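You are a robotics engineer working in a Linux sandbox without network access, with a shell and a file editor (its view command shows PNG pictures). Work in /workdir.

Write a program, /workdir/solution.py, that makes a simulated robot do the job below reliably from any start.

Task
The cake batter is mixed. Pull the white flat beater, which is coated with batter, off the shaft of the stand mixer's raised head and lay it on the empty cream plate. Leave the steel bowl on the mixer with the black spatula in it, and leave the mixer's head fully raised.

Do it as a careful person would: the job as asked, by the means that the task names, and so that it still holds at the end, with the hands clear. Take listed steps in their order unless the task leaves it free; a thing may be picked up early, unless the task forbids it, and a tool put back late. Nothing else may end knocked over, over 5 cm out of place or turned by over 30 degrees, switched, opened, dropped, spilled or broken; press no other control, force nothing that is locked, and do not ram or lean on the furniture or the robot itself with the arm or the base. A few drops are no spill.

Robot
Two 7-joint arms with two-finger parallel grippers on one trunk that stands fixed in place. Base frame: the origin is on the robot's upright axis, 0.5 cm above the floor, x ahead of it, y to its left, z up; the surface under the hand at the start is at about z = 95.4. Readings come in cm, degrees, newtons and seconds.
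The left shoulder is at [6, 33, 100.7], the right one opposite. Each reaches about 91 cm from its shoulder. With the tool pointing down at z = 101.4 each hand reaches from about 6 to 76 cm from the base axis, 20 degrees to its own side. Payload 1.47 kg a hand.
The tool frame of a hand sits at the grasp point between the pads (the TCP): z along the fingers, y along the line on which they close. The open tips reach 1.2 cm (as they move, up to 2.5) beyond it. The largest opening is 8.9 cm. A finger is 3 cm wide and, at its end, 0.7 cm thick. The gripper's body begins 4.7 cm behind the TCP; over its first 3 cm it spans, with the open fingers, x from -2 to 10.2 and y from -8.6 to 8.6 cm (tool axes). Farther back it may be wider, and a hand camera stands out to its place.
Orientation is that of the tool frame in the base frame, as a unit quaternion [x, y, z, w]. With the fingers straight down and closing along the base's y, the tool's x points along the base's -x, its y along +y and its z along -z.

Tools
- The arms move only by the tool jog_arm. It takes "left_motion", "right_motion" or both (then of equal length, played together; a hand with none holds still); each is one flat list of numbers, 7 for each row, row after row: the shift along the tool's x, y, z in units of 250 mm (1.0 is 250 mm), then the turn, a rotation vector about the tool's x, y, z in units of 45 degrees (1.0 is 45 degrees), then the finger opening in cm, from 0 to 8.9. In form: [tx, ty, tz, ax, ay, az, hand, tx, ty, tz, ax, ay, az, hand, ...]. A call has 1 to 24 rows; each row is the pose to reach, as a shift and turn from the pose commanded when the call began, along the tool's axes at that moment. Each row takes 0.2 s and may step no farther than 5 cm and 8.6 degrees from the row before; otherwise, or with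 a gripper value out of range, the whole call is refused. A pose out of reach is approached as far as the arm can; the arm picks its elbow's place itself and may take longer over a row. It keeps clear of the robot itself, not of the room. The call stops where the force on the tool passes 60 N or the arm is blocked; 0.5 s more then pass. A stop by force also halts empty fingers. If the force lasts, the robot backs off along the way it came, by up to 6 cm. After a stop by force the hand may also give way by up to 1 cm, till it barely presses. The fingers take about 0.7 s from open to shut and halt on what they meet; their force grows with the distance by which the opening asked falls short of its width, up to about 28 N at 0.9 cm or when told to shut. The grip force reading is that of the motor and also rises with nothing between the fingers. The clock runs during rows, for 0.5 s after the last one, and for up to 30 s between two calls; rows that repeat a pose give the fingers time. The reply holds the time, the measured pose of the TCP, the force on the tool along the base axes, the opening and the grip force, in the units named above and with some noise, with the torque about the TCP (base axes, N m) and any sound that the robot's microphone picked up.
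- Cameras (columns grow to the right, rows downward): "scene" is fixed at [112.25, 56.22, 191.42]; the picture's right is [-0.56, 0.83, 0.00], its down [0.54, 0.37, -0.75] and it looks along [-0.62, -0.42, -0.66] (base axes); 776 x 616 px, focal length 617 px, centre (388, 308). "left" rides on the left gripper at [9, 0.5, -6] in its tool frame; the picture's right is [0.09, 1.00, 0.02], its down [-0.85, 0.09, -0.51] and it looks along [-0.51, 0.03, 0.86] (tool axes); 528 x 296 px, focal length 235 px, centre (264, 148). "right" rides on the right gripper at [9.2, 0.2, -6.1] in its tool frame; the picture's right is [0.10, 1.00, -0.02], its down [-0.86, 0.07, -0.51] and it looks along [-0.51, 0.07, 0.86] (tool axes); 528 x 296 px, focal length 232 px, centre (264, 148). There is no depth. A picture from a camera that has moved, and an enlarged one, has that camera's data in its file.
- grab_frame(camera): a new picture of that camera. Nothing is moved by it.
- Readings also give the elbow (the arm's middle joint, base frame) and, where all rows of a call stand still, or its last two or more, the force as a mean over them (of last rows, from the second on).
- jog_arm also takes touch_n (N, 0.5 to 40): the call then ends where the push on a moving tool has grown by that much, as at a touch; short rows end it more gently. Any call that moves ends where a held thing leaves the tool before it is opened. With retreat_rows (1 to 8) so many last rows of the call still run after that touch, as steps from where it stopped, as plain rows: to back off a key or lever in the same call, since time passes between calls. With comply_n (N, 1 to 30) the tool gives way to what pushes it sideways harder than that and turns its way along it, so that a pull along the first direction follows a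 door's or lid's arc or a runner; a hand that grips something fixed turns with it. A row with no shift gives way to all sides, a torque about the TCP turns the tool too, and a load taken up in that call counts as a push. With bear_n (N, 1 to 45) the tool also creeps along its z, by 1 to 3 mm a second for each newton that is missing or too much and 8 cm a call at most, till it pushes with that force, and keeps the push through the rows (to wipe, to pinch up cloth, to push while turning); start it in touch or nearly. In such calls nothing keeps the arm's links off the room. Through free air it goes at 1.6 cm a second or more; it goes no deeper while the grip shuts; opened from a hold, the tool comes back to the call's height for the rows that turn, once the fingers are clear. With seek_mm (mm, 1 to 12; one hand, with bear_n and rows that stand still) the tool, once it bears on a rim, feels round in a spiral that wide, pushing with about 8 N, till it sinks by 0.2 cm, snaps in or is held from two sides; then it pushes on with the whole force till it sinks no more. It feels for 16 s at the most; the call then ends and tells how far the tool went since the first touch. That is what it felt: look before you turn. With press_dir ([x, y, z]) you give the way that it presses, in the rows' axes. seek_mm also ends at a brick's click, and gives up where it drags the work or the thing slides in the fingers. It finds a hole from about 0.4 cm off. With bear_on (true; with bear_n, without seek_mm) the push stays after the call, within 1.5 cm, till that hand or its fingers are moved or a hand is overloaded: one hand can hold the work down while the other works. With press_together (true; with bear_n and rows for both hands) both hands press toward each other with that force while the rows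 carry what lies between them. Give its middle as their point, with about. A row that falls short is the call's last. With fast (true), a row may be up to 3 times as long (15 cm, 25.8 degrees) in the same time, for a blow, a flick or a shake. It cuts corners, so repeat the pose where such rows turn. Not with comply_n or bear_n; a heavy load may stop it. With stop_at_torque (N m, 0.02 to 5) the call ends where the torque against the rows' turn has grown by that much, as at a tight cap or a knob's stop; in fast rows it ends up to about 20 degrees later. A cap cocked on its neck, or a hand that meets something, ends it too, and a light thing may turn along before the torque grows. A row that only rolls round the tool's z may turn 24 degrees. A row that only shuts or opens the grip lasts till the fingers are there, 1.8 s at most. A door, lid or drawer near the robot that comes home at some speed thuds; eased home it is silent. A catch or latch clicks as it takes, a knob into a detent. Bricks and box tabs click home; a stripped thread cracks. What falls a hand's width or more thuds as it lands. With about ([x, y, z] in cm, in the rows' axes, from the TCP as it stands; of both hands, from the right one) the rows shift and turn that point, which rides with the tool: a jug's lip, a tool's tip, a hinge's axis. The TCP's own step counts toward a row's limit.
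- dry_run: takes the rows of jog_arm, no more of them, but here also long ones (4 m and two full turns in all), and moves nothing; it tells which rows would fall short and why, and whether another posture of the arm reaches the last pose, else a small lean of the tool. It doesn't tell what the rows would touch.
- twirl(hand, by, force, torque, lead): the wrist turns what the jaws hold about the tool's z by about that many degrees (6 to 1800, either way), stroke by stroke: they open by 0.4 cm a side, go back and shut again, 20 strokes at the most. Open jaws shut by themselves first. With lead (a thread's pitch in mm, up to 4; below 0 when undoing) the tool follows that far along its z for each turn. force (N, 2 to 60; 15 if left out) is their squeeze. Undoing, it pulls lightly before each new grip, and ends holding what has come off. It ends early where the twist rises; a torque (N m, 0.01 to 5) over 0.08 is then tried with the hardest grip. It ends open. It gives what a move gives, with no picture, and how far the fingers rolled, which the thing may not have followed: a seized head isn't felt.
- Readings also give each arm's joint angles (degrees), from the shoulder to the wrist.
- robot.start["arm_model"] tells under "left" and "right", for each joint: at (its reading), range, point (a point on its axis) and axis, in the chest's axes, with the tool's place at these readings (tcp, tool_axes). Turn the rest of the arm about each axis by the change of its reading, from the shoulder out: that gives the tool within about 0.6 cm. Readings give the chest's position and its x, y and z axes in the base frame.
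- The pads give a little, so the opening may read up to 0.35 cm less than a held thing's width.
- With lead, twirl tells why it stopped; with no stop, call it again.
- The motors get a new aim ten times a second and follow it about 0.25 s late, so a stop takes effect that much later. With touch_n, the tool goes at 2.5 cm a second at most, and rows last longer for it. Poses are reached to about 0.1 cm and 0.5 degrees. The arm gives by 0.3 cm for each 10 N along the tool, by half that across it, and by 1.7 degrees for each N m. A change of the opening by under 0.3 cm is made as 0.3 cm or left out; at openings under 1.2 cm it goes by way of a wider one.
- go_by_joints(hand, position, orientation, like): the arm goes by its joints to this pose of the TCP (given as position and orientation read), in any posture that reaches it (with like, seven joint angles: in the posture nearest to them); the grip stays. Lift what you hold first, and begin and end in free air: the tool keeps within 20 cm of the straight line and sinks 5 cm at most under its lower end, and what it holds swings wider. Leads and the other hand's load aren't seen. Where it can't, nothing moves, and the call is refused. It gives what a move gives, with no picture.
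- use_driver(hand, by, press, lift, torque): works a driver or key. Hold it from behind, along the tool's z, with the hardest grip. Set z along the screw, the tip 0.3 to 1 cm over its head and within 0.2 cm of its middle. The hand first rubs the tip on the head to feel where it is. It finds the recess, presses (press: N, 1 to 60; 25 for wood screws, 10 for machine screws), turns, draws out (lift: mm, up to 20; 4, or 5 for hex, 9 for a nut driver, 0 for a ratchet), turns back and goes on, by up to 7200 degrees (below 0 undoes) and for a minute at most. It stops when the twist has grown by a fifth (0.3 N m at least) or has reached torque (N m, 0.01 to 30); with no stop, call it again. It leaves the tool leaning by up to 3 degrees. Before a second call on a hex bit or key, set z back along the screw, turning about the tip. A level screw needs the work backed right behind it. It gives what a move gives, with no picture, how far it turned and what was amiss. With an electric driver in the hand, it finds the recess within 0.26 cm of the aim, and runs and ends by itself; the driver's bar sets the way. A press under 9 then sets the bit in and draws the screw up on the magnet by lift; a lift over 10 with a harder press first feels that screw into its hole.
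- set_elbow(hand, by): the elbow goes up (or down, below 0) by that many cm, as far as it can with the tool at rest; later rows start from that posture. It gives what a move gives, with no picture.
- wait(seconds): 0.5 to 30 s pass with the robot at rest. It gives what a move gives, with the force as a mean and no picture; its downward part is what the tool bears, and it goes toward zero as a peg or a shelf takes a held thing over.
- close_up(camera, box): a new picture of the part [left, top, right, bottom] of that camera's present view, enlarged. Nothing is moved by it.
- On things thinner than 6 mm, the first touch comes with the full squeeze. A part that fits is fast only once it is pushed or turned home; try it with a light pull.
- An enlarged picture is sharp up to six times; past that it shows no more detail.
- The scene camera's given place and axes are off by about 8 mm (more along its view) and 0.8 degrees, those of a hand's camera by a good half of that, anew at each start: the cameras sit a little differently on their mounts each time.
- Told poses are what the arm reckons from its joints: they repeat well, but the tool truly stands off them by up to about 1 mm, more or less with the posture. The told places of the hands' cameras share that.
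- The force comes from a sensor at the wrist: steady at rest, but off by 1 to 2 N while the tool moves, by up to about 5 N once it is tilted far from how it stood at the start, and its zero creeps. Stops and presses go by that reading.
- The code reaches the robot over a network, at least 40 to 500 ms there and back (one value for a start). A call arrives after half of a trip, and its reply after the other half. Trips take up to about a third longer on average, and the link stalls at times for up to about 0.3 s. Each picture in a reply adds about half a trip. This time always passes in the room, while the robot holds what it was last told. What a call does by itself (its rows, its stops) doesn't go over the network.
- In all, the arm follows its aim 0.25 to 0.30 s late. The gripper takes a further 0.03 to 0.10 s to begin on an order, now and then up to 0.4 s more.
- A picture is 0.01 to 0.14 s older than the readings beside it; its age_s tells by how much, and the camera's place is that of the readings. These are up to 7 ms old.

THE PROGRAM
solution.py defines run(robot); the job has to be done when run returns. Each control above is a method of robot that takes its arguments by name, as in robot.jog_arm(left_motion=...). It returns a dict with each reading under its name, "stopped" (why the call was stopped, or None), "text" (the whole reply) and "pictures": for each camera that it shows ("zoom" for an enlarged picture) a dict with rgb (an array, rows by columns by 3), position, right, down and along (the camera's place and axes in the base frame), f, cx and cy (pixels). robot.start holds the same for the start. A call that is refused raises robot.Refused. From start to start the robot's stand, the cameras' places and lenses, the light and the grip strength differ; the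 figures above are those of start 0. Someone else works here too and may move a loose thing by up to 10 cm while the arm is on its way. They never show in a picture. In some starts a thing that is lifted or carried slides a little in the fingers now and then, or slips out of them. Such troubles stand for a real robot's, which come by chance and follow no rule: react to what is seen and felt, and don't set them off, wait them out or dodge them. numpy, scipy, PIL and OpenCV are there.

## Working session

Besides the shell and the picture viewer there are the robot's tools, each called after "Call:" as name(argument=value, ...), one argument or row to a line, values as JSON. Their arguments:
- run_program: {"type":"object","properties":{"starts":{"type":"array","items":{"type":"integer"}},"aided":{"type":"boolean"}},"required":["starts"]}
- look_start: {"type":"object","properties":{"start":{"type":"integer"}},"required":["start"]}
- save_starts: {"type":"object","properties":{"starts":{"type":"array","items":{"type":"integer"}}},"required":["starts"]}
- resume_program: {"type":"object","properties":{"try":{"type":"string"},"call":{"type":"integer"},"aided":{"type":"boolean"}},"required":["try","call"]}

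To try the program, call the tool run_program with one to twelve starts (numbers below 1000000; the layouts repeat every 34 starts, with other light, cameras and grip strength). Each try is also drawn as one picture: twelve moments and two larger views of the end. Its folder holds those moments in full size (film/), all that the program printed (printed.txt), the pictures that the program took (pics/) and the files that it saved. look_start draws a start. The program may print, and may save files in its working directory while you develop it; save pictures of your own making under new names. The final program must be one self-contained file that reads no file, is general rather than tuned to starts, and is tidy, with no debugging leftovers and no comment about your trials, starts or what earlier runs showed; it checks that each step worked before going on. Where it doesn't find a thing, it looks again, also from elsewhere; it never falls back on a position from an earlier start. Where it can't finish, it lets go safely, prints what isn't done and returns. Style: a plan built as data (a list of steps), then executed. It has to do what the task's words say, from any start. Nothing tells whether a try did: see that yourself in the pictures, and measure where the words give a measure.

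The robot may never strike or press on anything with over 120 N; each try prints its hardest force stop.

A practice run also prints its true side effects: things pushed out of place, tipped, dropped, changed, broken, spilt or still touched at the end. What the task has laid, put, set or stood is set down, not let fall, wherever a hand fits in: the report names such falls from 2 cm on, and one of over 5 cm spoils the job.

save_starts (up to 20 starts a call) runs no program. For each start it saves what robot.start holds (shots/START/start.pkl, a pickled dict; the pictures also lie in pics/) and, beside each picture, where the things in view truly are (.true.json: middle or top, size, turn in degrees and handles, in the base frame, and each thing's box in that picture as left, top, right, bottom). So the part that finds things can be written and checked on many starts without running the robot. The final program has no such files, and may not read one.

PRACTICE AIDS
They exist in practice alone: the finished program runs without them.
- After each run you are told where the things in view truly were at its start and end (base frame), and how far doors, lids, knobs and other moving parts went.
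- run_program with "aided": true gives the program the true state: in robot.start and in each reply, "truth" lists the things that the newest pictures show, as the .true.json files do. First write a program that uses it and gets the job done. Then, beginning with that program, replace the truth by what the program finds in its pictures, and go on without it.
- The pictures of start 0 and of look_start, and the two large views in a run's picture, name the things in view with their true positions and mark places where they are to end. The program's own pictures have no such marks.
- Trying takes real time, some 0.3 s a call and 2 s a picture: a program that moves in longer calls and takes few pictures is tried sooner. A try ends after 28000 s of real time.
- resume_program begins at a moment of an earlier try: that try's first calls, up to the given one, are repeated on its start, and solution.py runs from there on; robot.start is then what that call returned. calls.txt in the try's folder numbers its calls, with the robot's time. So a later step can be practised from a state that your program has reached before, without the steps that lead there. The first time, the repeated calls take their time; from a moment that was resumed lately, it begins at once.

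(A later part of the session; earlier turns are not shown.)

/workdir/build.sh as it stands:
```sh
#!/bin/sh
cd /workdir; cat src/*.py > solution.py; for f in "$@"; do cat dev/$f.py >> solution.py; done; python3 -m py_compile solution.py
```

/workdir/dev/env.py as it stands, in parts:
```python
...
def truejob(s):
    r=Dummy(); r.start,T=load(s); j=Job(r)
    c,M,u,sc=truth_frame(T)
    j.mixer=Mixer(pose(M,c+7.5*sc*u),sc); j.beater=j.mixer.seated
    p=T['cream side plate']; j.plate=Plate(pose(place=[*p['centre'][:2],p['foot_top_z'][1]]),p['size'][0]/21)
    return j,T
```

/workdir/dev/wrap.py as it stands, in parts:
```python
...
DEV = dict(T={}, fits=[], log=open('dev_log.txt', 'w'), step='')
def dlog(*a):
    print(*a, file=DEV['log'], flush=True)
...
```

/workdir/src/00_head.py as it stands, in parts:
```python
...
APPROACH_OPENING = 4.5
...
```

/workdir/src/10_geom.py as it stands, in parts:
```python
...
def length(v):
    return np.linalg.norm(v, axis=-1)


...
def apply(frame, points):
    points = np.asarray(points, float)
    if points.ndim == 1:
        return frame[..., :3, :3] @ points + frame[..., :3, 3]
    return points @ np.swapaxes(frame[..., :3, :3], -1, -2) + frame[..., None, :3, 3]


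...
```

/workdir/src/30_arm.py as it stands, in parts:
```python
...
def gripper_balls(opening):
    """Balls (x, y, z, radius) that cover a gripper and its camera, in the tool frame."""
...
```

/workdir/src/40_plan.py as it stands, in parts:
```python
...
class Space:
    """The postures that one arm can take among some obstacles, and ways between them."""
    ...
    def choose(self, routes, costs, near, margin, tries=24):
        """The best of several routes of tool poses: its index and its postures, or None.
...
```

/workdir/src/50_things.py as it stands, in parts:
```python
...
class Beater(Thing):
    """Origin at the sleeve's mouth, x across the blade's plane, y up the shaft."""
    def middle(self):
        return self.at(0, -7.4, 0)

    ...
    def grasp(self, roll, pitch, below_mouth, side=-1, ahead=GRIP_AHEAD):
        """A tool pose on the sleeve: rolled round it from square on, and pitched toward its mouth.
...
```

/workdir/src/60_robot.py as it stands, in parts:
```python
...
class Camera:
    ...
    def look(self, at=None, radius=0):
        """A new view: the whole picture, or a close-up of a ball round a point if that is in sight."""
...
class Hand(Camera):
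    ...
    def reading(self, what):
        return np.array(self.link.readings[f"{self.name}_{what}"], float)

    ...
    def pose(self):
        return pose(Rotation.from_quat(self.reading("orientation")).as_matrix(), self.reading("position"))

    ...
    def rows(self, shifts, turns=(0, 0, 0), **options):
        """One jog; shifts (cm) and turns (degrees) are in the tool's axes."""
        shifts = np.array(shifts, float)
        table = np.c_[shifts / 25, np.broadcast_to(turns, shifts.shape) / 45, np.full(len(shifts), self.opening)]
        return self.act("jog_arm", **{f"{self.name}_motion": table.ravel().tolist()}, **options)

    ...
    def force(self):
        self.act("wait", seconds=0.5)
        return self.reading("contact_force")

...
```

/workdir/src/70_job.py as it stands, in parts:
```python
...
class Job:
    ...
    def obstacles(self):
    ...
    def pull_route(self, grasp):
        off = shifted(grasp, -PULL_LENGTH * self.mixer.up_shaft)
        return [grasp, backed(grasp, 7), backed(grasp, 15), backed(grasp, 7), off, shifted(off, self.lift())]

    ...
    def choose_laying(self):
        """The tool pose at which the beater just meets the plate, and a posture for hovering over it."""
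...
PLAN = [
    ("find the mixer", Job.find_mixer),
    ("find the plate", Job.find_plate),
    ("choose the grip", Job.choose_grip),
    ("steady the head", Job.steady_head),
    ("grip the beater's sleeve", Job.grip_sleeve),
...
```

View /tmp/a.png

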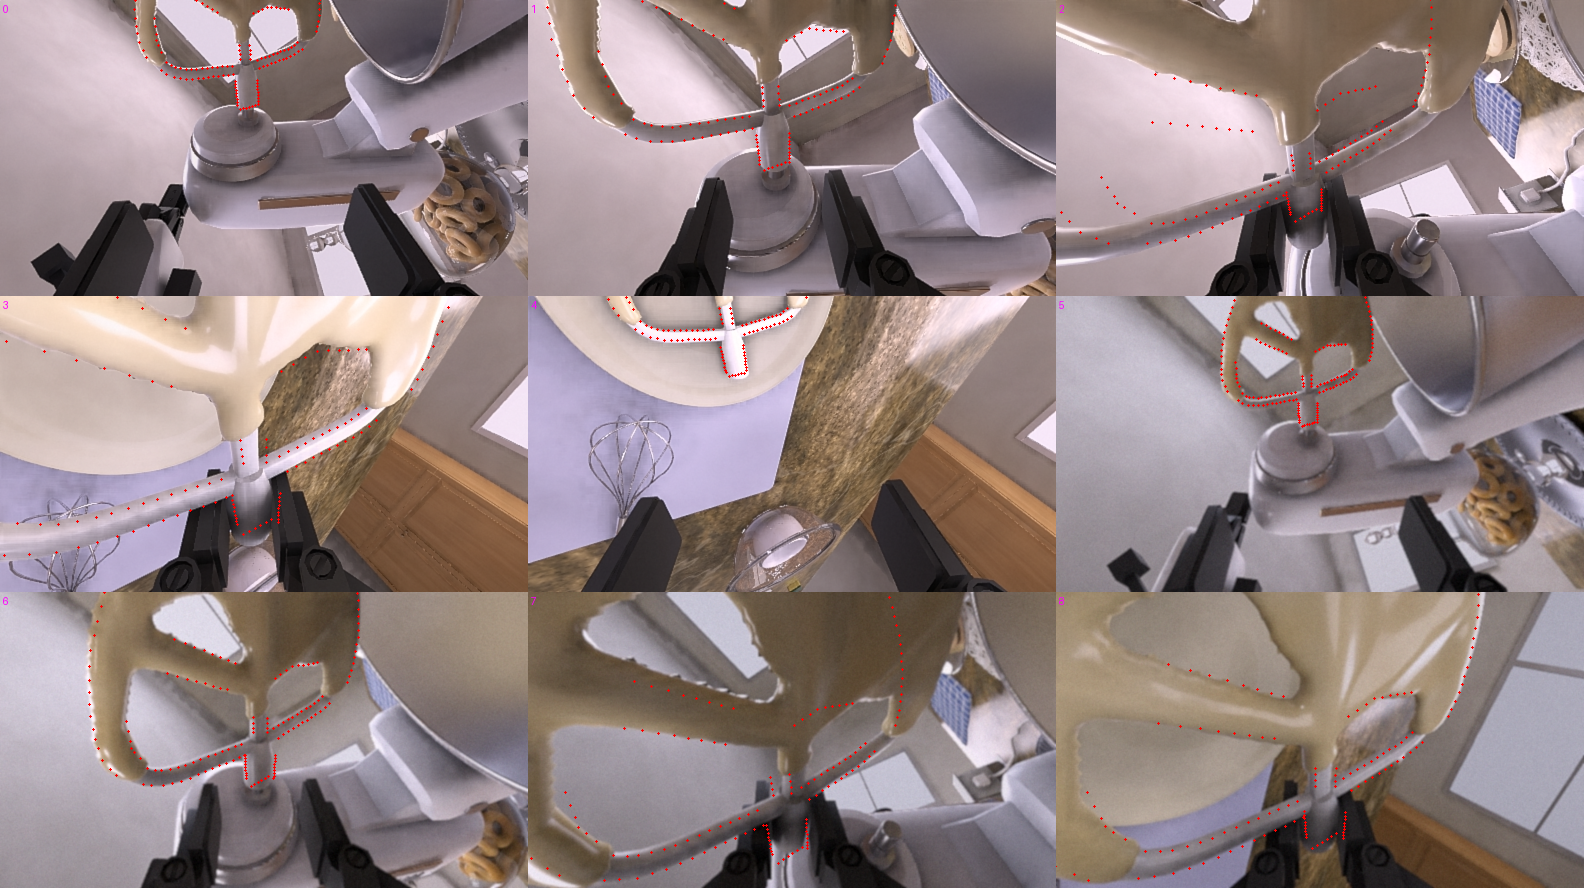

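```bash
cd /workdir
cat > /tmp/d2.py <<'E'
exec(open('/workdir/dev/env.py').read())
rolls=range(10,67,8); pitches=range(-12,13,6)
for s in (2,15,10,12,18,4):
    j,T=truejob(s); j.taker,j.helper=j.left,j.right
    space = Space(j.left.arm, gripper_balls(APPROACH_OPENING), j.obstacles()[:-1])
    print('%2d'%s,' '.join(''.join('#' if space.choose([j.pull_route(j.beater.grasp(r,p,1.5))],[0],j.left.joints,0.8) else '.' for r in rolls) for p in pitches), 'plate %.0f'%length((j.plate.frame[:3,3]-j.left.arm.points[1])),j.mixer.frame[:3,3],j.plate.frame[:3,3])
    if s==2:
      for p in (-12,-6,0,6):
        for r in (26,34,42,50,58):
            j.left.held=Beater(np.linalg.inv(j.beater.grasp(r,p,1.5))@j.beater.frame,j.beater.scale)
            try:
                t,q=j.choose_laying(); print(p,r,apply(t,j.left.held.middle())-j.plate.frame[:3,3],q.round())
            except Trouble: pass
E
python3 /tmp/d2.py
```

```text
 2 ####.... .######. .####### .####### ..###### plate 86 [ 75.88  33.7  130.09] [80.6 -9.  99.4]
-12 26 [-2.61  1.47  1.74] [ 14.  54.  51.  37. -36.  61.  77.]
-12 34 [0.   0.   1.17] [27. 49.  9. 41.  9. 46. 63.]
-12 42 [0.   0.   1.49] [ 13.  51.  42.  51. -47.  34. 107.]
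-12 50 [0.   0.   1.19] [ 10.  50.  42.  51. -23.  38.  75.]
-12 58 [-1.31  0.74  1.46] [19. 44. 22. 52. -2. 42. 67.]
-6 26 [-2.61  1.47  2.26] [ 14.  54.  50.  35. -32.  62.  72.]
-6 34 [0.   0.   1.68] [28. 51.  4. 38. 18. 49. 55.]
-6 42 [0.   0.   1.38] [ 10.  53.  47.  51. -41.  34.  98.]
-6 50 [0.   0.   1.17] [31. 49. -5. 43. 34. 47. 50.]
-6 58 [-1.31  0.74  1.34] [ 22.  49.  23.  45. -13.  44.  86.]
0 34 [-1.31  0.74  1.32] [ 46.  57. -52.  36.  68.  59.  60.]
0 42 [0.  0.  1.3] [ 29.  51.  11.  44. -12.  31. 101.]
0 50 [0.   0.   1.15] [ 14.  58.  48.  39. -31.  44.  85.]
0 58 [-1.31  0.74  1.32] [22. 50. 21. 41. -2. 46. 77.]
6 34 [-1.31  0.74  1.84] [26. 52. 11. 36. 12. 50. 67.]
6 42 [0.   0.   1.25] [ 15.  57.  44.  43. -39.  35. 104.]
6 50 [-1.31  0.74  1.2 ] [24. 48. 16. 48. -5. 35. 92.]
6 58 [0.   0.   1.77] [ 29.  57.  15.  36. -33.  31. 124.]
15 ####.... .#####.. .#####.. .#####.. .#####.. plate 98 [ 71.38  19.89 132.16] [ 86. -23. 101.]
10 ####.... .######. .####### .####### ..###### plate 87 [ 63.99  27.55 130.48] [ 79.1 -14.2  99.9]
12 ####.... .######. .####### .####### .####### plate 82 [ 63.43  27.23 130.84] [ 71.8 -16.1  99.8]
18 ####.... .######. .####### .####### ..###### plate 87 [ 66.26  23.93 130.52] [ 75.8 -19.1  99.6]
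 4 ........ ..###### ..###### ...####. ........ plate 77 [ 52.7   20.29 118.33] [ 62.1 -18.8  90.3]
```

```bash
cd /workdir && cat > dev/e5.py <<'E'

def choose_grip(self):
    self.taker, self.helper = self.left, self.right
    grips = [(42, -6, 1.5)]
    space = Space(self.left.arm, gripper_balls(APPROACH_OPENING), self.obstacles()[:-1])
    choice = space.choose([self.pull_route(self.beater.grasp(*grip)) for grip in grips], [0], self.left.joints, 0.8, 100)
    self.grip, self.pull_postures = grips[choice[0]], choice[1]
def pull(self):
    hand, m = self.taker, self.mixer; up = m.up_shaft
    self.scene.look()
    began = hand.pose; hand.force(); M0 = DEV['calls'][-4][3]['left_moment']; dlog('M0', M0, DEV['calls'][-4][1])
    hand.held = Beater(np.linalg.inv(began) @ self.beater.frame, self.beater.scale)
    for k in range(40):
        load, gone = hand.reading("contact_force") - self.rest, -(hand.pose - began)[:3, 3] @ up
        M = hand.reading('moment') - M0
        if gone > 2.8 or DEV.get('mixer head', 57) < 50: break
        on = gone < 0.6
        want = -12 * m.to_nose * on; tw = 0.6 * on
        side = load - (load @ up) * up - want
        by = side / 30 - (0.15 if k > 3 else 0) * up
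        rot = np.clip((M @ m.across - tw) * 1.5, -1, 1) * m.across
        R = hand.pose[:3, :3]; sh = np.array((0.5, 1, 1, 1, 1))
        hand.rows(np.outer(sh, by @ R), np.outer(sh, rot @ R))
PLAN[2] = ('choose the grip', choose_grip); PLAN[5] = ('pull', pull)
del PLAN[6], PLAN[3]
E
./build.sh e5 wrap
cat > dev/lg.sh <<'E'
#!/bin/sh
sed -n "/STEP $2/,/STEP ${3:-zzz}/p" /workdir/runs/$1/dev_log.txt | grep -E "IN|SHAFT|HEAD|STEP|FIT|PULL|TROUBLE|JUMP|cpu.*\("| sed -E '/PULL/s/ IN .*\]//; /PULL/!s/ M \[[^]]*\]//; s/hop (right|left) ([0-9]+) \[[^]]*\]/hop \2/' | cut -c1-140
E
chmod +x dev/lg.sh
```

```text
(no output)
```

Call:
run_program(
  starts=[2],
  aided=true,
)

```text
start 2: the program ran to its end; ended at 101 s after 79 calls; force stops 0; side effects: beater is still touched; picture: runs/017_start2/film.png
truly, at the start (base frame, cm): flat beater middle [76.1, 27.4, 126.0], turned 50.0 degrees; cream side plate middle [80.6, -9.0, 98.3], turned 51.0 degrees; vanilla bottle cap middle [54.9, -62.6, 114.7], turned 176.0 degrees; vanilla bottle middle [54.9, -62.6, 105.6], turned 176.0 degrees; wire whisk middle [66.1, -34.0, 98.8], turned 114.0 degrees
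truly, at the end (base frame, cm): flat beater middle [76.2, 25.9, 124.6], turned 53.0 degrees; cream side plate middle [80.6, -9.0, 98.3], turned 51.0 degrees; beater shaft middle [76.0, 32.7, 129.2], turned to -2.6 degrees (shut 0.0, open 360.0); mixer gear hub middle [75.9, 33.4, 131.9], turned to -1.1 degrees (shut 0.0, open 360.0); mixer head middle [75.6, 44.6, 129.6], turned to 49.6 degrees (shut 0.0, open 57.0); mixer speed dial middle [83.1, 45.3, 131.5], turned to 0.0 degrees (shut 0.0, open 180.0); rubber spatula middle [73.4, 19.6, 113.5], turned -109.0 degrees; steel mixing bowl middle [76.1, 26.0, 108.6], turned 84.0 degrees; stand mixer middle [75.8, 35.8, 108.3], turned 92.0 degrees; plastic chopping board middle [72.7, -14.5, 96.7], turned 85.0 degrees; wire whisk middle [66.1, -34.0, 98.8], turned 114.0 degrees; ring biscuit middle [72.5, 71.2, 114.2], turned 48.0 degrees; pistachio cookie middle [109.8, 46.1, 107.8], turned 84.0 degrees; ring biscuit middle [73.4, 70.3, 110.4], turned -121.0 degrees; ring biscuit middle [74.8, 71.4, 112.9], turned 113.0 degrees; pistachio cookie middle [114.1, 40.9, 109.2], turned 71.0 degrees
truly, parts that move: mixer gear hub turns from 0 (shut) to 360 (open) degrees: 0 at the start, -1.1 to 0.2 on the way, -1.1 at the end; beater shaft turns from 0 (shut) to 360 (open) degrees: 0 at the start, -2.6 to 0.6 on the way, -2.6 at the end; mixer head turns from 0 (shut) to 57 (open) degrees: 57 at the start, 49.1 to 57 on the way, 49.6 at the end; mixer speed dial turns from 0 (shut) to 180 (open) degrees: 0 at the start, 0 to 0 on the way, 0 at the end
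not done: lift the beater clear the left hand did not get where it was sent
```

```bash
cd /workdir && dev/lg.sh 017_start2 "grip the"
```

```text
STEP grip the beater's sleeve t 23.4
   . 28 hop 0 [36.63, 27.61, 135.26] 8.9 HEAD 57.0
  FIT calibrate [0.83 0.87 0.86] [-0.04  0.33  0.54]
  FIT measure_seated [0.5] [-0.35  0.04  0.41] tilt -0.0 yaw -1.9
    46 l [69.97, 31.86, 130.89] F [-0.8, -1.1, -0.3] w 4.51 0.0 IN [5.9 0.  6.8] g [0.5 0.8 0.3]
  FIT measure_seated [0.49 0.45] [-0.24  0.04  0.25] tilt -0.0 yaw -1.4
    49 l [74.93, 32.43, 129.58] F [-1.0, -1.0, -0.4] w 4.51 0.1 IN [6.1 0.  1.6] g [0.5 0.8 0.3]
    51 l [74.92, 32.44, 129.57] F [-0.6, -1.3, -0.1] w 1.95 19.8 SHAFT 0.1 IN [ 6.1 -0.   1.6] g [0.5 0.8 0.3]
  cpu 1.6 (42, -6, 1.5)
STEP pull t 55.9
    54 PULL d [0. 0. 0.] F [-2.7 -0.8 -4.2] M [ 0.2  -0.03  0.16] w 1.95 SHAFT -0.5
    55 PULL d [0.   0.01 0.01] F [-1.7 -0.8 -7.1] M [ 0.19 -0.02  0.17] w 1.95 SHAFT -0.8
    56 PULL d [0.01 0.01 0.03] F [-2.2 -1.6 -7.9] M [0.2  0.01 0.17] w 1.95 SHAFT -1.0
    57 PULL d [0.01 0.01 0.04] F [-0.3 -1.2 -8.4] M [0.19 0.02 0.15] w 1.95
    58 PULL d [0.02 0.01 0.07] F [-1.2  0.2 -9.3] M [0.2  0.05 0.16] w 1.95
    59 PULL d [0.02 0.   0.08] F [ 2.   1.8 -9.8] M [0.21 0.02 0.17] w 1.95 SHAFT -1.1
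    60 PULL d [0.02 0.   0.09] F [ -0.9   3.4 -10.2] M [0.23 0.05 0.18] w 1.95 SHAFT -0.9
    61 PULL d [0.02 0.01 0.1 ] F [ -0.2   4.6 -10.5] M [0.25 0.04 0.2 ] w 1.95 SHAFT -1.0
    62 PULL d [0.02 0.   0.12] F [  0.6   5.6 -10.9] M [0.34 0.06 0.15] w 1.95 SHAFT -0.9
    63 PULL d [0.03 0.   0.12] F [ -0.2   7.4 -11.2] M [0.37 0.03 0.21] w 1.95 SHAFT -1.0
    64 PULL d [ 0.03 -0.01  0.11] F [ -1.9   7.9 -11.9] M [0.39 0.05 0.2 ] w 1.95 SHAFT -0.7
    65 PULL d [ 0.02 -0.01  0.11] F [  1.2   8.9 -10.6] M [0.44 0.02 0.21] w 1.95
    66 PULL d [ 0.04 -0.05  0.11] F [  0.8  10.7 -10.9] M [0.49 0.01 0.24] w 1.95 HEAD 56.9 SHAFT -0.6
    67 PULL d [ 0.03 -0.07  0.12] F [ -0.9  11.3 -11.5] M [0.47 0.04 0.24] w 1.95 HEAD 56.8 SHAFT -0.7
    68 PULL d [ 0.03 -0.09  0.12] F [ -0.3  12.2 -12.1] M [0.63 0.01 0.23] w 1.95
    69 PULL d [ 0.04 -0.13  0.11] F [  2.7  13.8 -11. ] M [0.65 0.02 0.2 ] w 1.95 HEAD 56.6 SHAFT -0.6
    70 PULL d [ 0.05 -0.18  0.12] F [ -0.9  14.5 -12.5] M [0.64 0.03 0.25] w 1.95 HEAD 56.5
    71 PULL d [ 0.03 -0.3   0.07] F [  1.5  14.9 -11.6] M [0.6  0.04 0.24] w 1.95 HEAD 56.1 SHAFT -0.5
    72 PULL d [ 0.02 -0.48  0.06] F [ -0.4  14.7 -12.4] M [0.63 0.04 0.24] w 1.98 HEAD 55.5
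    73 PULL d [ 0.01 -0.66  0.03] F [ -0.7  15.8 -10.5] M [0.66 0.05 0.26] w 1.98 HEAD 54.9
    74 PULL d [ 0.02 -1.21 -0.05] F [-0.9 12.8 -8.3] M [0.63 0.07 0.2 ] w 2.05 HEAD 53.0
    75 PULL d [-0.03 -1.62 -0.14] F [ 1.9 10.8 -7. ] M [0.64 0.02 0.16] w 2.05 HEAD 51.5 SHAFT -0.0
    76 PULL d [-0.01 -1.78 -0.2 ] F [-0.3  9.7 -6.2] M [0.58 0.03 0.23] w 2.05 HEAD 50.9 SHAFT 0.3
    77 PULL d [-0.01 -2.   -0.26] F [-1.   8.9 -5.8] M [0.62 0.02 0.2 ] w 2.05 HEAD 50.1
    78 PULL d [-0.03 -2.26 -0.34] F [ 1.   7.9 -4.9] M [0.59 0.03 0.17] w 2.05 HEAD 49.1 SHAFT 0.6
STEP lift the beater clear t 99.0
    79 l [75.03, 30.78, 128.16] F [0.2, 1.4, -0.2] w 2.05 20.3 HEAD 49.6 SHAFT -2.6 IN [5.9 0.4 1.7] g [0.5 0.8 0.3] stopped in row 4 (left 
  TROUBLE the left hand did not get where it was sent
```

```bash
cd /workdir && sed -n '50,54p' runs/017_start2/calls.txt; cat > dev/y1.py <<'E'
import numpy as np
from scipy.spatial.transform import Rotation
np.set_printoptions(precision=2, suppress=True)
def run(robot):
    o=robot.grab_frame(camera='scene'); s=robot.start
    T={t['name']:t for t in o['truth']}
    u=-np.array(T['beater shaft']['axis']); u/=np.linalg.norm(u)
    R=Rotation.from_quat(s['left_orientation']).as_matrix(); p0=np.array(s['left_position'])
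    def go(ds,**k):
        o=robot.jog_arm(left_motion=[float(x) for d in ds for x in (*(-d*u@R/25),0,0,0,0)],**k)
        T={t['name']:t for t in o['truth']}
        print(ds,o['left_position']-p0,o['left_contact_force'],o['left_gripper_width'],T['mixer head']['now'],T['beater shaft']['now'],np.array(T['flat beater']['centre'])-o['left_position'],o['stopped'],'pop' in o['text'])
    go([0.25,0.5,0.5,0.5])
    go([4,4,4])
E
cp dev/y1.py solution.py
```

```text
50 54.2 s wait
51 55.9 s jog_arm
52 56.0 s grab_frame
53 57.3 s wait
54 58.9 s jog_arm
```

Call:
resume_program(
  try="017_start2",
  call=51,
  aided=true,
)

```text
start 2: the program crashed; ended at 56 s after 1 calls; force stops 0; side effects: beater is still touched; picture: runs/018_start2/film.png
truly, at the start (base frame, cm): flat beater middle [76.1, 27.4, 126.0], turned 50.0 degrees; cream side plate middle [80.6, -9.0, 98.3], turned 51.0 degrees; vanilla bottle cap middle [54.9, -62.6, 114.7], turned 176.0 degrees; vanilla bottle middle [54.9, -62.6, 105.6], turned 176.0 degrees; wire whisk middle [66.1, -34.0, 98.8], turned 114.0 degrees
truly, at the end (base frame, cm): flat beater middle [76.1, 27.4, 126.0], turned 50.0 degrees; cream side plate middle [80.6, -9.0, 98.3], turned 51.0 degrees; mixer gear hub middle [75.9, 35.3, 133.0], turned to 0.0 degrees (shut 0.0, open 360.0); mixer head middle [75.6, 46.2, 129.3], turned to 57.0 degrees (shut 0.0, open 57.0); mixer speed dial middle [83.0, 47.1, 131.1], turned to 0.0 degrees (shut 0.0, open 180.0); rubber spatula middle [73.4, 19.6, 113.5], turned -109.0 degrees; steel mixing bowl middle [76.1, 26.0, 108.6], turned 84.0 degrees; stand mixer middle [75.8, 35.8, 108.3], turned 92.0 degrees; ring biscuit middle [76.4, 67.5, 113.6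], turned -151.0 degrees; plastic chopping board middle [72.7, -14.5, 96.7], turned 85.0 degrees; ring biscuit middle [77.1, 70.1, 114.4], turned 85.0 degrees; ring biscuit middle [77.6, 71.7, 115.9], turned 79.0 degrees; ring biscuit middle [72.5, 71.2, 114.2], turned 48.0 degrees; wire whisk middle [66.1, -34.0, 98.8], turned 114.0 degrees; ring biscuit middle [74.8, 71.4, 112.9], turned 113.0 degrees; ring biscuit middle [73.4, 70.3, 110.4], turned -121.0 degrees
truly, parts that move: mixer gear hub turns from 0 (shut) to 360 (open) degrees: 0 at the start, 0 to 0 on the way, 0 at the end; mixer head turns from 0 (shut) to 57 (open) degrees: 57 at the start, 57 to 57 on the way, 57 at the end; mixer speed dial turns from 0 (shut) to 180 (open) degrees: 0 at the start, 0 to 0 on the way, 0 at the end
Traceback (most recent call last):
  File "solution.py", line 7, in run
    u=-np.array(T['beater shaft']['axis']); u/=np.linalg.norm(u)
                ~^^^^^^^^^^^^^^^^
KeyError: 'beater shaft'
```

```bash
cd /workdir && sed -i "s/T\['beater shaft'\]\['axis'\]/T['mixer gear hub']['axis']/; s/T\['beater shaft'\]\['now'\]/T['mixer gear hub']['now']*2.4/; s/u\/=np.linalg.norm(u)/u*=np.sign(u[2])\/np.linalg.norm(u)/" dev/y1.py; cp dev/y1.py solution.py
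```

```text
(no output)
```

Call:
resume_program(
  try="017_start2",
  call=51,
  aided=true,
)

```text
start 2: the program ran to its end; ended at 59 s after 3 calls; force stops 0; side effects: beater is still touched; picture: runs/019_start2/film.png
truly, at the start (base frame, cm): flat beater middle [76.1, 27.4, 126.0], turned 50.0 degrees; cream side plate middle [80.6, -9.0, 98.3], turned 51.0 degrees; vanilla bottle cap middle [54.9, -62.6, 114.7], turned 176.0 degrees; vanilla bottle middle [54.9, -62.6, 105.6], turned 176.0 degrees; wire whisk middle [66.1, -34.0, 98.8], turned 114.0 degrees
truly, at the end (base frame, cm): flat beater middle [76.3, 25.0, 121.9], turned 57.0 degrees; cream side plate middle [80.6, -9.0, 98.3], turned 51.0 degrees; beater shaft middle [76.0, 31.1, 127.5], turned to -2.3 degrees (shut 0.0, open 360.0); mixer gear hub middle [76.0, 31.3, 130.2], turned to -1.0 degrees (shut 0.0, open 360.0); mixer head middle [75.7, 42.7, 129.7], turned to 40.6 degrees (shut 0.0, open 57.0); mixer speed dial middle [83.1, 43.2, 131.7], turned to 0.0 degrees (shut 0.0, open 180.0); rubber spatula middle [73.4, 19.6, 113.5], turned -109.0 degrees; steel mixing bowl middle [76.1, 26.0, 108.6], turned 84.0 degrees; stand mixer middle [75.8, 35.8, 108.3], turned 92.0 degrees; plastic chopping board middle [72.7, -14.5, 96.7], turned 85.0 degrees; pistachio cookie middle [109.6, 45.8, 109.0], turned -136.0 degrees; wire whisk middle [66.1, -34.0, 98.8], turned 114.0 degrees; pistachio cookie middle [114.1, 40.9, 109.2], turned 71.0 degrees; striped dish cloth middle [61.6, 59.8, 96.4], its own corners [[68.2, 51.5, 96.2], [68.3, 52.1, 96.4], [68.0, 52.2, 96.5], [67.5, 51.8, 96.7]], 26% lying open
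truly, parts that move: beater shaft turns from 0 (shut) to 360 (open) degrees: 0.1 at the start, -2.3 to 0.1 on the way, -2.3 at the end; mixer gear hub turns from 0 (shut) to 360 (open) degrees: 0 at the start, -1 to 0 on the way, -1 at the end; mixer head turns from 0 (shut) to 57 (open) degrees: 57 at the start, 40.6 to 57 on the way, 40.6 at the end; mixer speed dial turns from 0 (shut) to 180 (open) degrees: 0 at the start, 0 to 0 on the way, 0 at the end
[0.25, 0.5, 0.5, 0.5] [ 0.01 -0.01 -0.01] [-1.1, 3.4, 3.1] 1.95 57.0 0.0 [ 1.17 -5.   -3.56] None False
[4, 4, 4] [ 0.17 -3.   -3.37] [-4.9, 5.4, -2.8] 2.18 40.6 -2.4 [ 1.21 -4.41 -4.3 ] None False
```

```bash
cd /workdir && cat > dev/y2.py <<'E'
import numpy as np
from scipy.spatial.transform import Rotation
np.set_printoptions(precision=2, suppress=True)
def run(robot):
    o=robot.grab_frame(camera='scene'); s=robot.start
    T={t['name']:t for t in o['truth']}
    u=-np.array(T['mixer gear hub']['axis']); u*=np.sign(u[2])/np.linalg.norm(u)
    X=np.cross(u,[0,0,1]); X/=np.linalg.norm(X); H=np.c_[X,u,np.cross(X,u)]
    L=dict(s); A=1.3
    def Rm(): return Rotation.from_quat(L['left_orientation']).as_matrix()
    def P(): return L['left_position']+A*Rm()[:,2]
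    def go(d,ry=0,g=0,**k):
        o=robot.jog_arm(left_motion=[float(x) for f in (.5,1,1,1,1) for x in (*(f*np.array(d)@Rm()/25),0,f*ry/45,0,g)],about=[0,0,A],**k); L.update(o)
    go([0,0,0],0,3); go(0.65*u-0.7*Rm()[:,2],4,3); F0=np.array(L['left_contact_force']); M0=np.array(L['left_moment']); go([0,0,0],0,0); p0=P()
    def show(tag=''):
        T={t['name']:t for t in L['truth']}
        print(tag,'%.1f'%np.degrees(np.arcsin(Rm()[:,2]@u)),(P()-p0)@H,((L['left_contact_force']-F0)@H).round(1),'M %.2f'%((L['left_moment']-M0)@Rm()[:,1]),L['left_gripper_width'],T['mixer head']['now'],'%.0f'%(T['mixer gear hub']['now']*2.4),'%.1f'%((np.array(T['flat beater']['centre'])-p0)@u),'POP'*('pop' in L['text']))
    show()
    for k in range(16):
        F=(L['left_contact_force']-F0)@H; d=(P()-p0)@H
        if d[1]<-0.7: break
        go(H@[-0.5*d[0],(F[1]-4)/20,F[2]/30],1.3); show()
    robot.grab_frame(camera='left')
    go([0,0,0],-1.5); show('back')
    go([0,0,0],0,2.5); show('open')
    go([0,0,0],0,2.5); show('open')
E
cp dev/y2.py solution.py
```

```text
(no output)
```

Call:
resume_program(
  try="017_start2",
  call=51,
  aided=true,
)

```text
start 2: the program ran to its end; ended at 93 s after 24 calls; force stops 0; side effects: mixer planet is still touched; picture: runs/020_start2/film.png
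truly, at the start (base frame, cm): flat beater middle [76.1, 27.4, 126.0], turned 50.0 degrees; cream side plate middle [80.6, -9.0, 98.3], turned 51.0 degrees; vanilla bottle cap middle [54.9, -62.6, 114.7], turned 176.0 degrees; vanilla bottle middle [54.9, -62.6, 105.6], turned 176.0 degrees; wire whisk middle [66.1, -34.0, 98.8], turned 114.0 degrees
truly, at the end (base frame, cm): flat beater middle [76.0, 27.7, 125.3], turned 56.0 degrees; cream side plate middle [80.6, -9.0, 98.3], turned 51.0 degrees; beater shaft middle [75.9, 34.3, 130.5], turned to 2.3 degrees (shut 0.0, open 360.0); mixer gear hub middle [75.9, 35.3, 133.0], turned to 1.0 degrees (shut 0.0, open 360.0); mixer head middle [75.6, 46.2, 129.3], turned to 57.0 degrees (shut 0.0, open 57.0); mixer speed dial middle [83.0, 47.1, 131.1], turned to 0.0 degrees (shut 0.0, open 180.0); rubber spatula middle [73.4, 19.6, 113.5], turned -109.0 degrees; steel mixing bowl middle [76.1, 26.0, 108.6], turned 84.0 degrees; stand mixer middle [75.8, 35.8, 108.3], turned 92.0 degrees; plastic chopping board middle [72.7, -14.5, 96.7], turned 85.0 degrees; wire whisk middle [66.1, -34.0, 98.8], turned 114.0 degrees; pistachio cookie middle [109.6, 45.8, 109.0], turned -136.0 degrees; pistachio cookie middle [109.8, 46.1, 107.8], turned 84.0 degrees; striped dish cloth middle [61.6, 59.8, 96.4], its own corners [[68.2, 51.5, 96.2], [68.3, 52.1, 96.4], [68.0, 52.2, 96.5], [67.5, 51.8, 96.7]], 26% lying open
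truly, parts that move: beater shaft turns from 0 (shut) to 360 (open) degrees: 0.1 at the start, -0.5 to 2.7 on the way, 2.3 at the end; mixer gear hub turns from 0 (shut) to 360 (open) degrees: 0 at the start, -0.2 to 1.1 on the way, 1 at the end; mixer head turns from 0 (shut) to 57 (open) degrees: 57 at the start, 57 to 57 on the way, 57 at the end; mixer speed dial turns from 0 (shut) to 180 (open) degrees: 0 at the start, 0 to 0 on the way, 0 at the end
 -8.8 [0. 0. 0.] [-0.4  0.4  0. ] M -0.01 2.05 57.0 0 -6.8 
 -10.0 [-0.  0.  0.] [ 1.4  2.3 -0.3] M -0.08 2.05 57.0 0 -6.7 
 -11.2 [-0.01  0.01  0.  ] [-0.1  2.5 -0.7] M -0.12 2.05 57.0 -0 -6.8 
 -12.3 [-0.01  0.02  0.01] [2.6 3.7 0.1] M -0.14 1.98 57.0 -0 -6.7 
 -13.5 [-0.01  0.01  0.  ] [3.1 4.  0.2] M -0.15 1.98 57.0 0 -6.7 
 -15.0 [-0.02  0.01  0.01] [ 0.9  4.6 -0.4] M -0.17 1.98 57.0 -0 -6.8 
 -16.2 [-0.02  0.02  0.01] [ 0.1  3.4 -0.2] M -0.20 1.98 57.0 0 -6.8 
 -17.6 [-0.02  0.01  0.03] [-1.8  4.3 -0.5] M -0.21 1.98 57.0 0 -6.7 
 -18.7 [-0.02  0.    0.02] [-1.7  4.1 -0.7] M -0.21 1.98 57.0 -0 -6.7 
 -19.9 [-0.02  0.    0.03] [0.4 3.9 0.1] M -0.24 1.98 57.0 -0 -6.8 
 -21.1 [0.01 0.04 0.01] [0.5 3.7 0.1] M -0.36 1.98 57.0 -0 -6.8 
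 -22.3 [0.02 0.05 0.02] [-1.1  4.4 -0.6] M -0.37 1.98 57.0 -0 -6.7 
 -22.5 [0.02 0.04 0.02] [ 0.2  3.  -0.4] M -1.02 1.98 57.0 -0 -6.8 
 -22.9 [0.01 0.02 0.02] [2.3 3.2 0.7] M -1.63 1.98 57.0 0 -6.8 
 -23.3 [0.   0.01 0.03] [ 0.1  3.4 -0.1] M -2.10 1.98 57.0 1 -6.8 
 -24.3 [-0.06 -0.05  0.05] [-0.3  3.5 -0.2] M -2.32 1.98 57.0 2 -6.8 
 -25.3 [-0.12 -0.13  0.06] [-4.9  1.9 -0.8] M -2.53 1.98 57.0 3 -6.9 
back -25.4 [-0.13 -0.14  0.07] [-2.7  4.   0.6] M -1.68 1.98 57.0 2 -6.9 
open -28.3 [ 0.03 -0.6   0.03] [-1.4 -2.1  0.4] M -0.13 2.5 57.0 2 -6.9 
open -28.3 [ 0.03 -0.59  0.02] [-1.4 -2.1  0.5] M -0.14 2.5 57.0 2 -6.9
```

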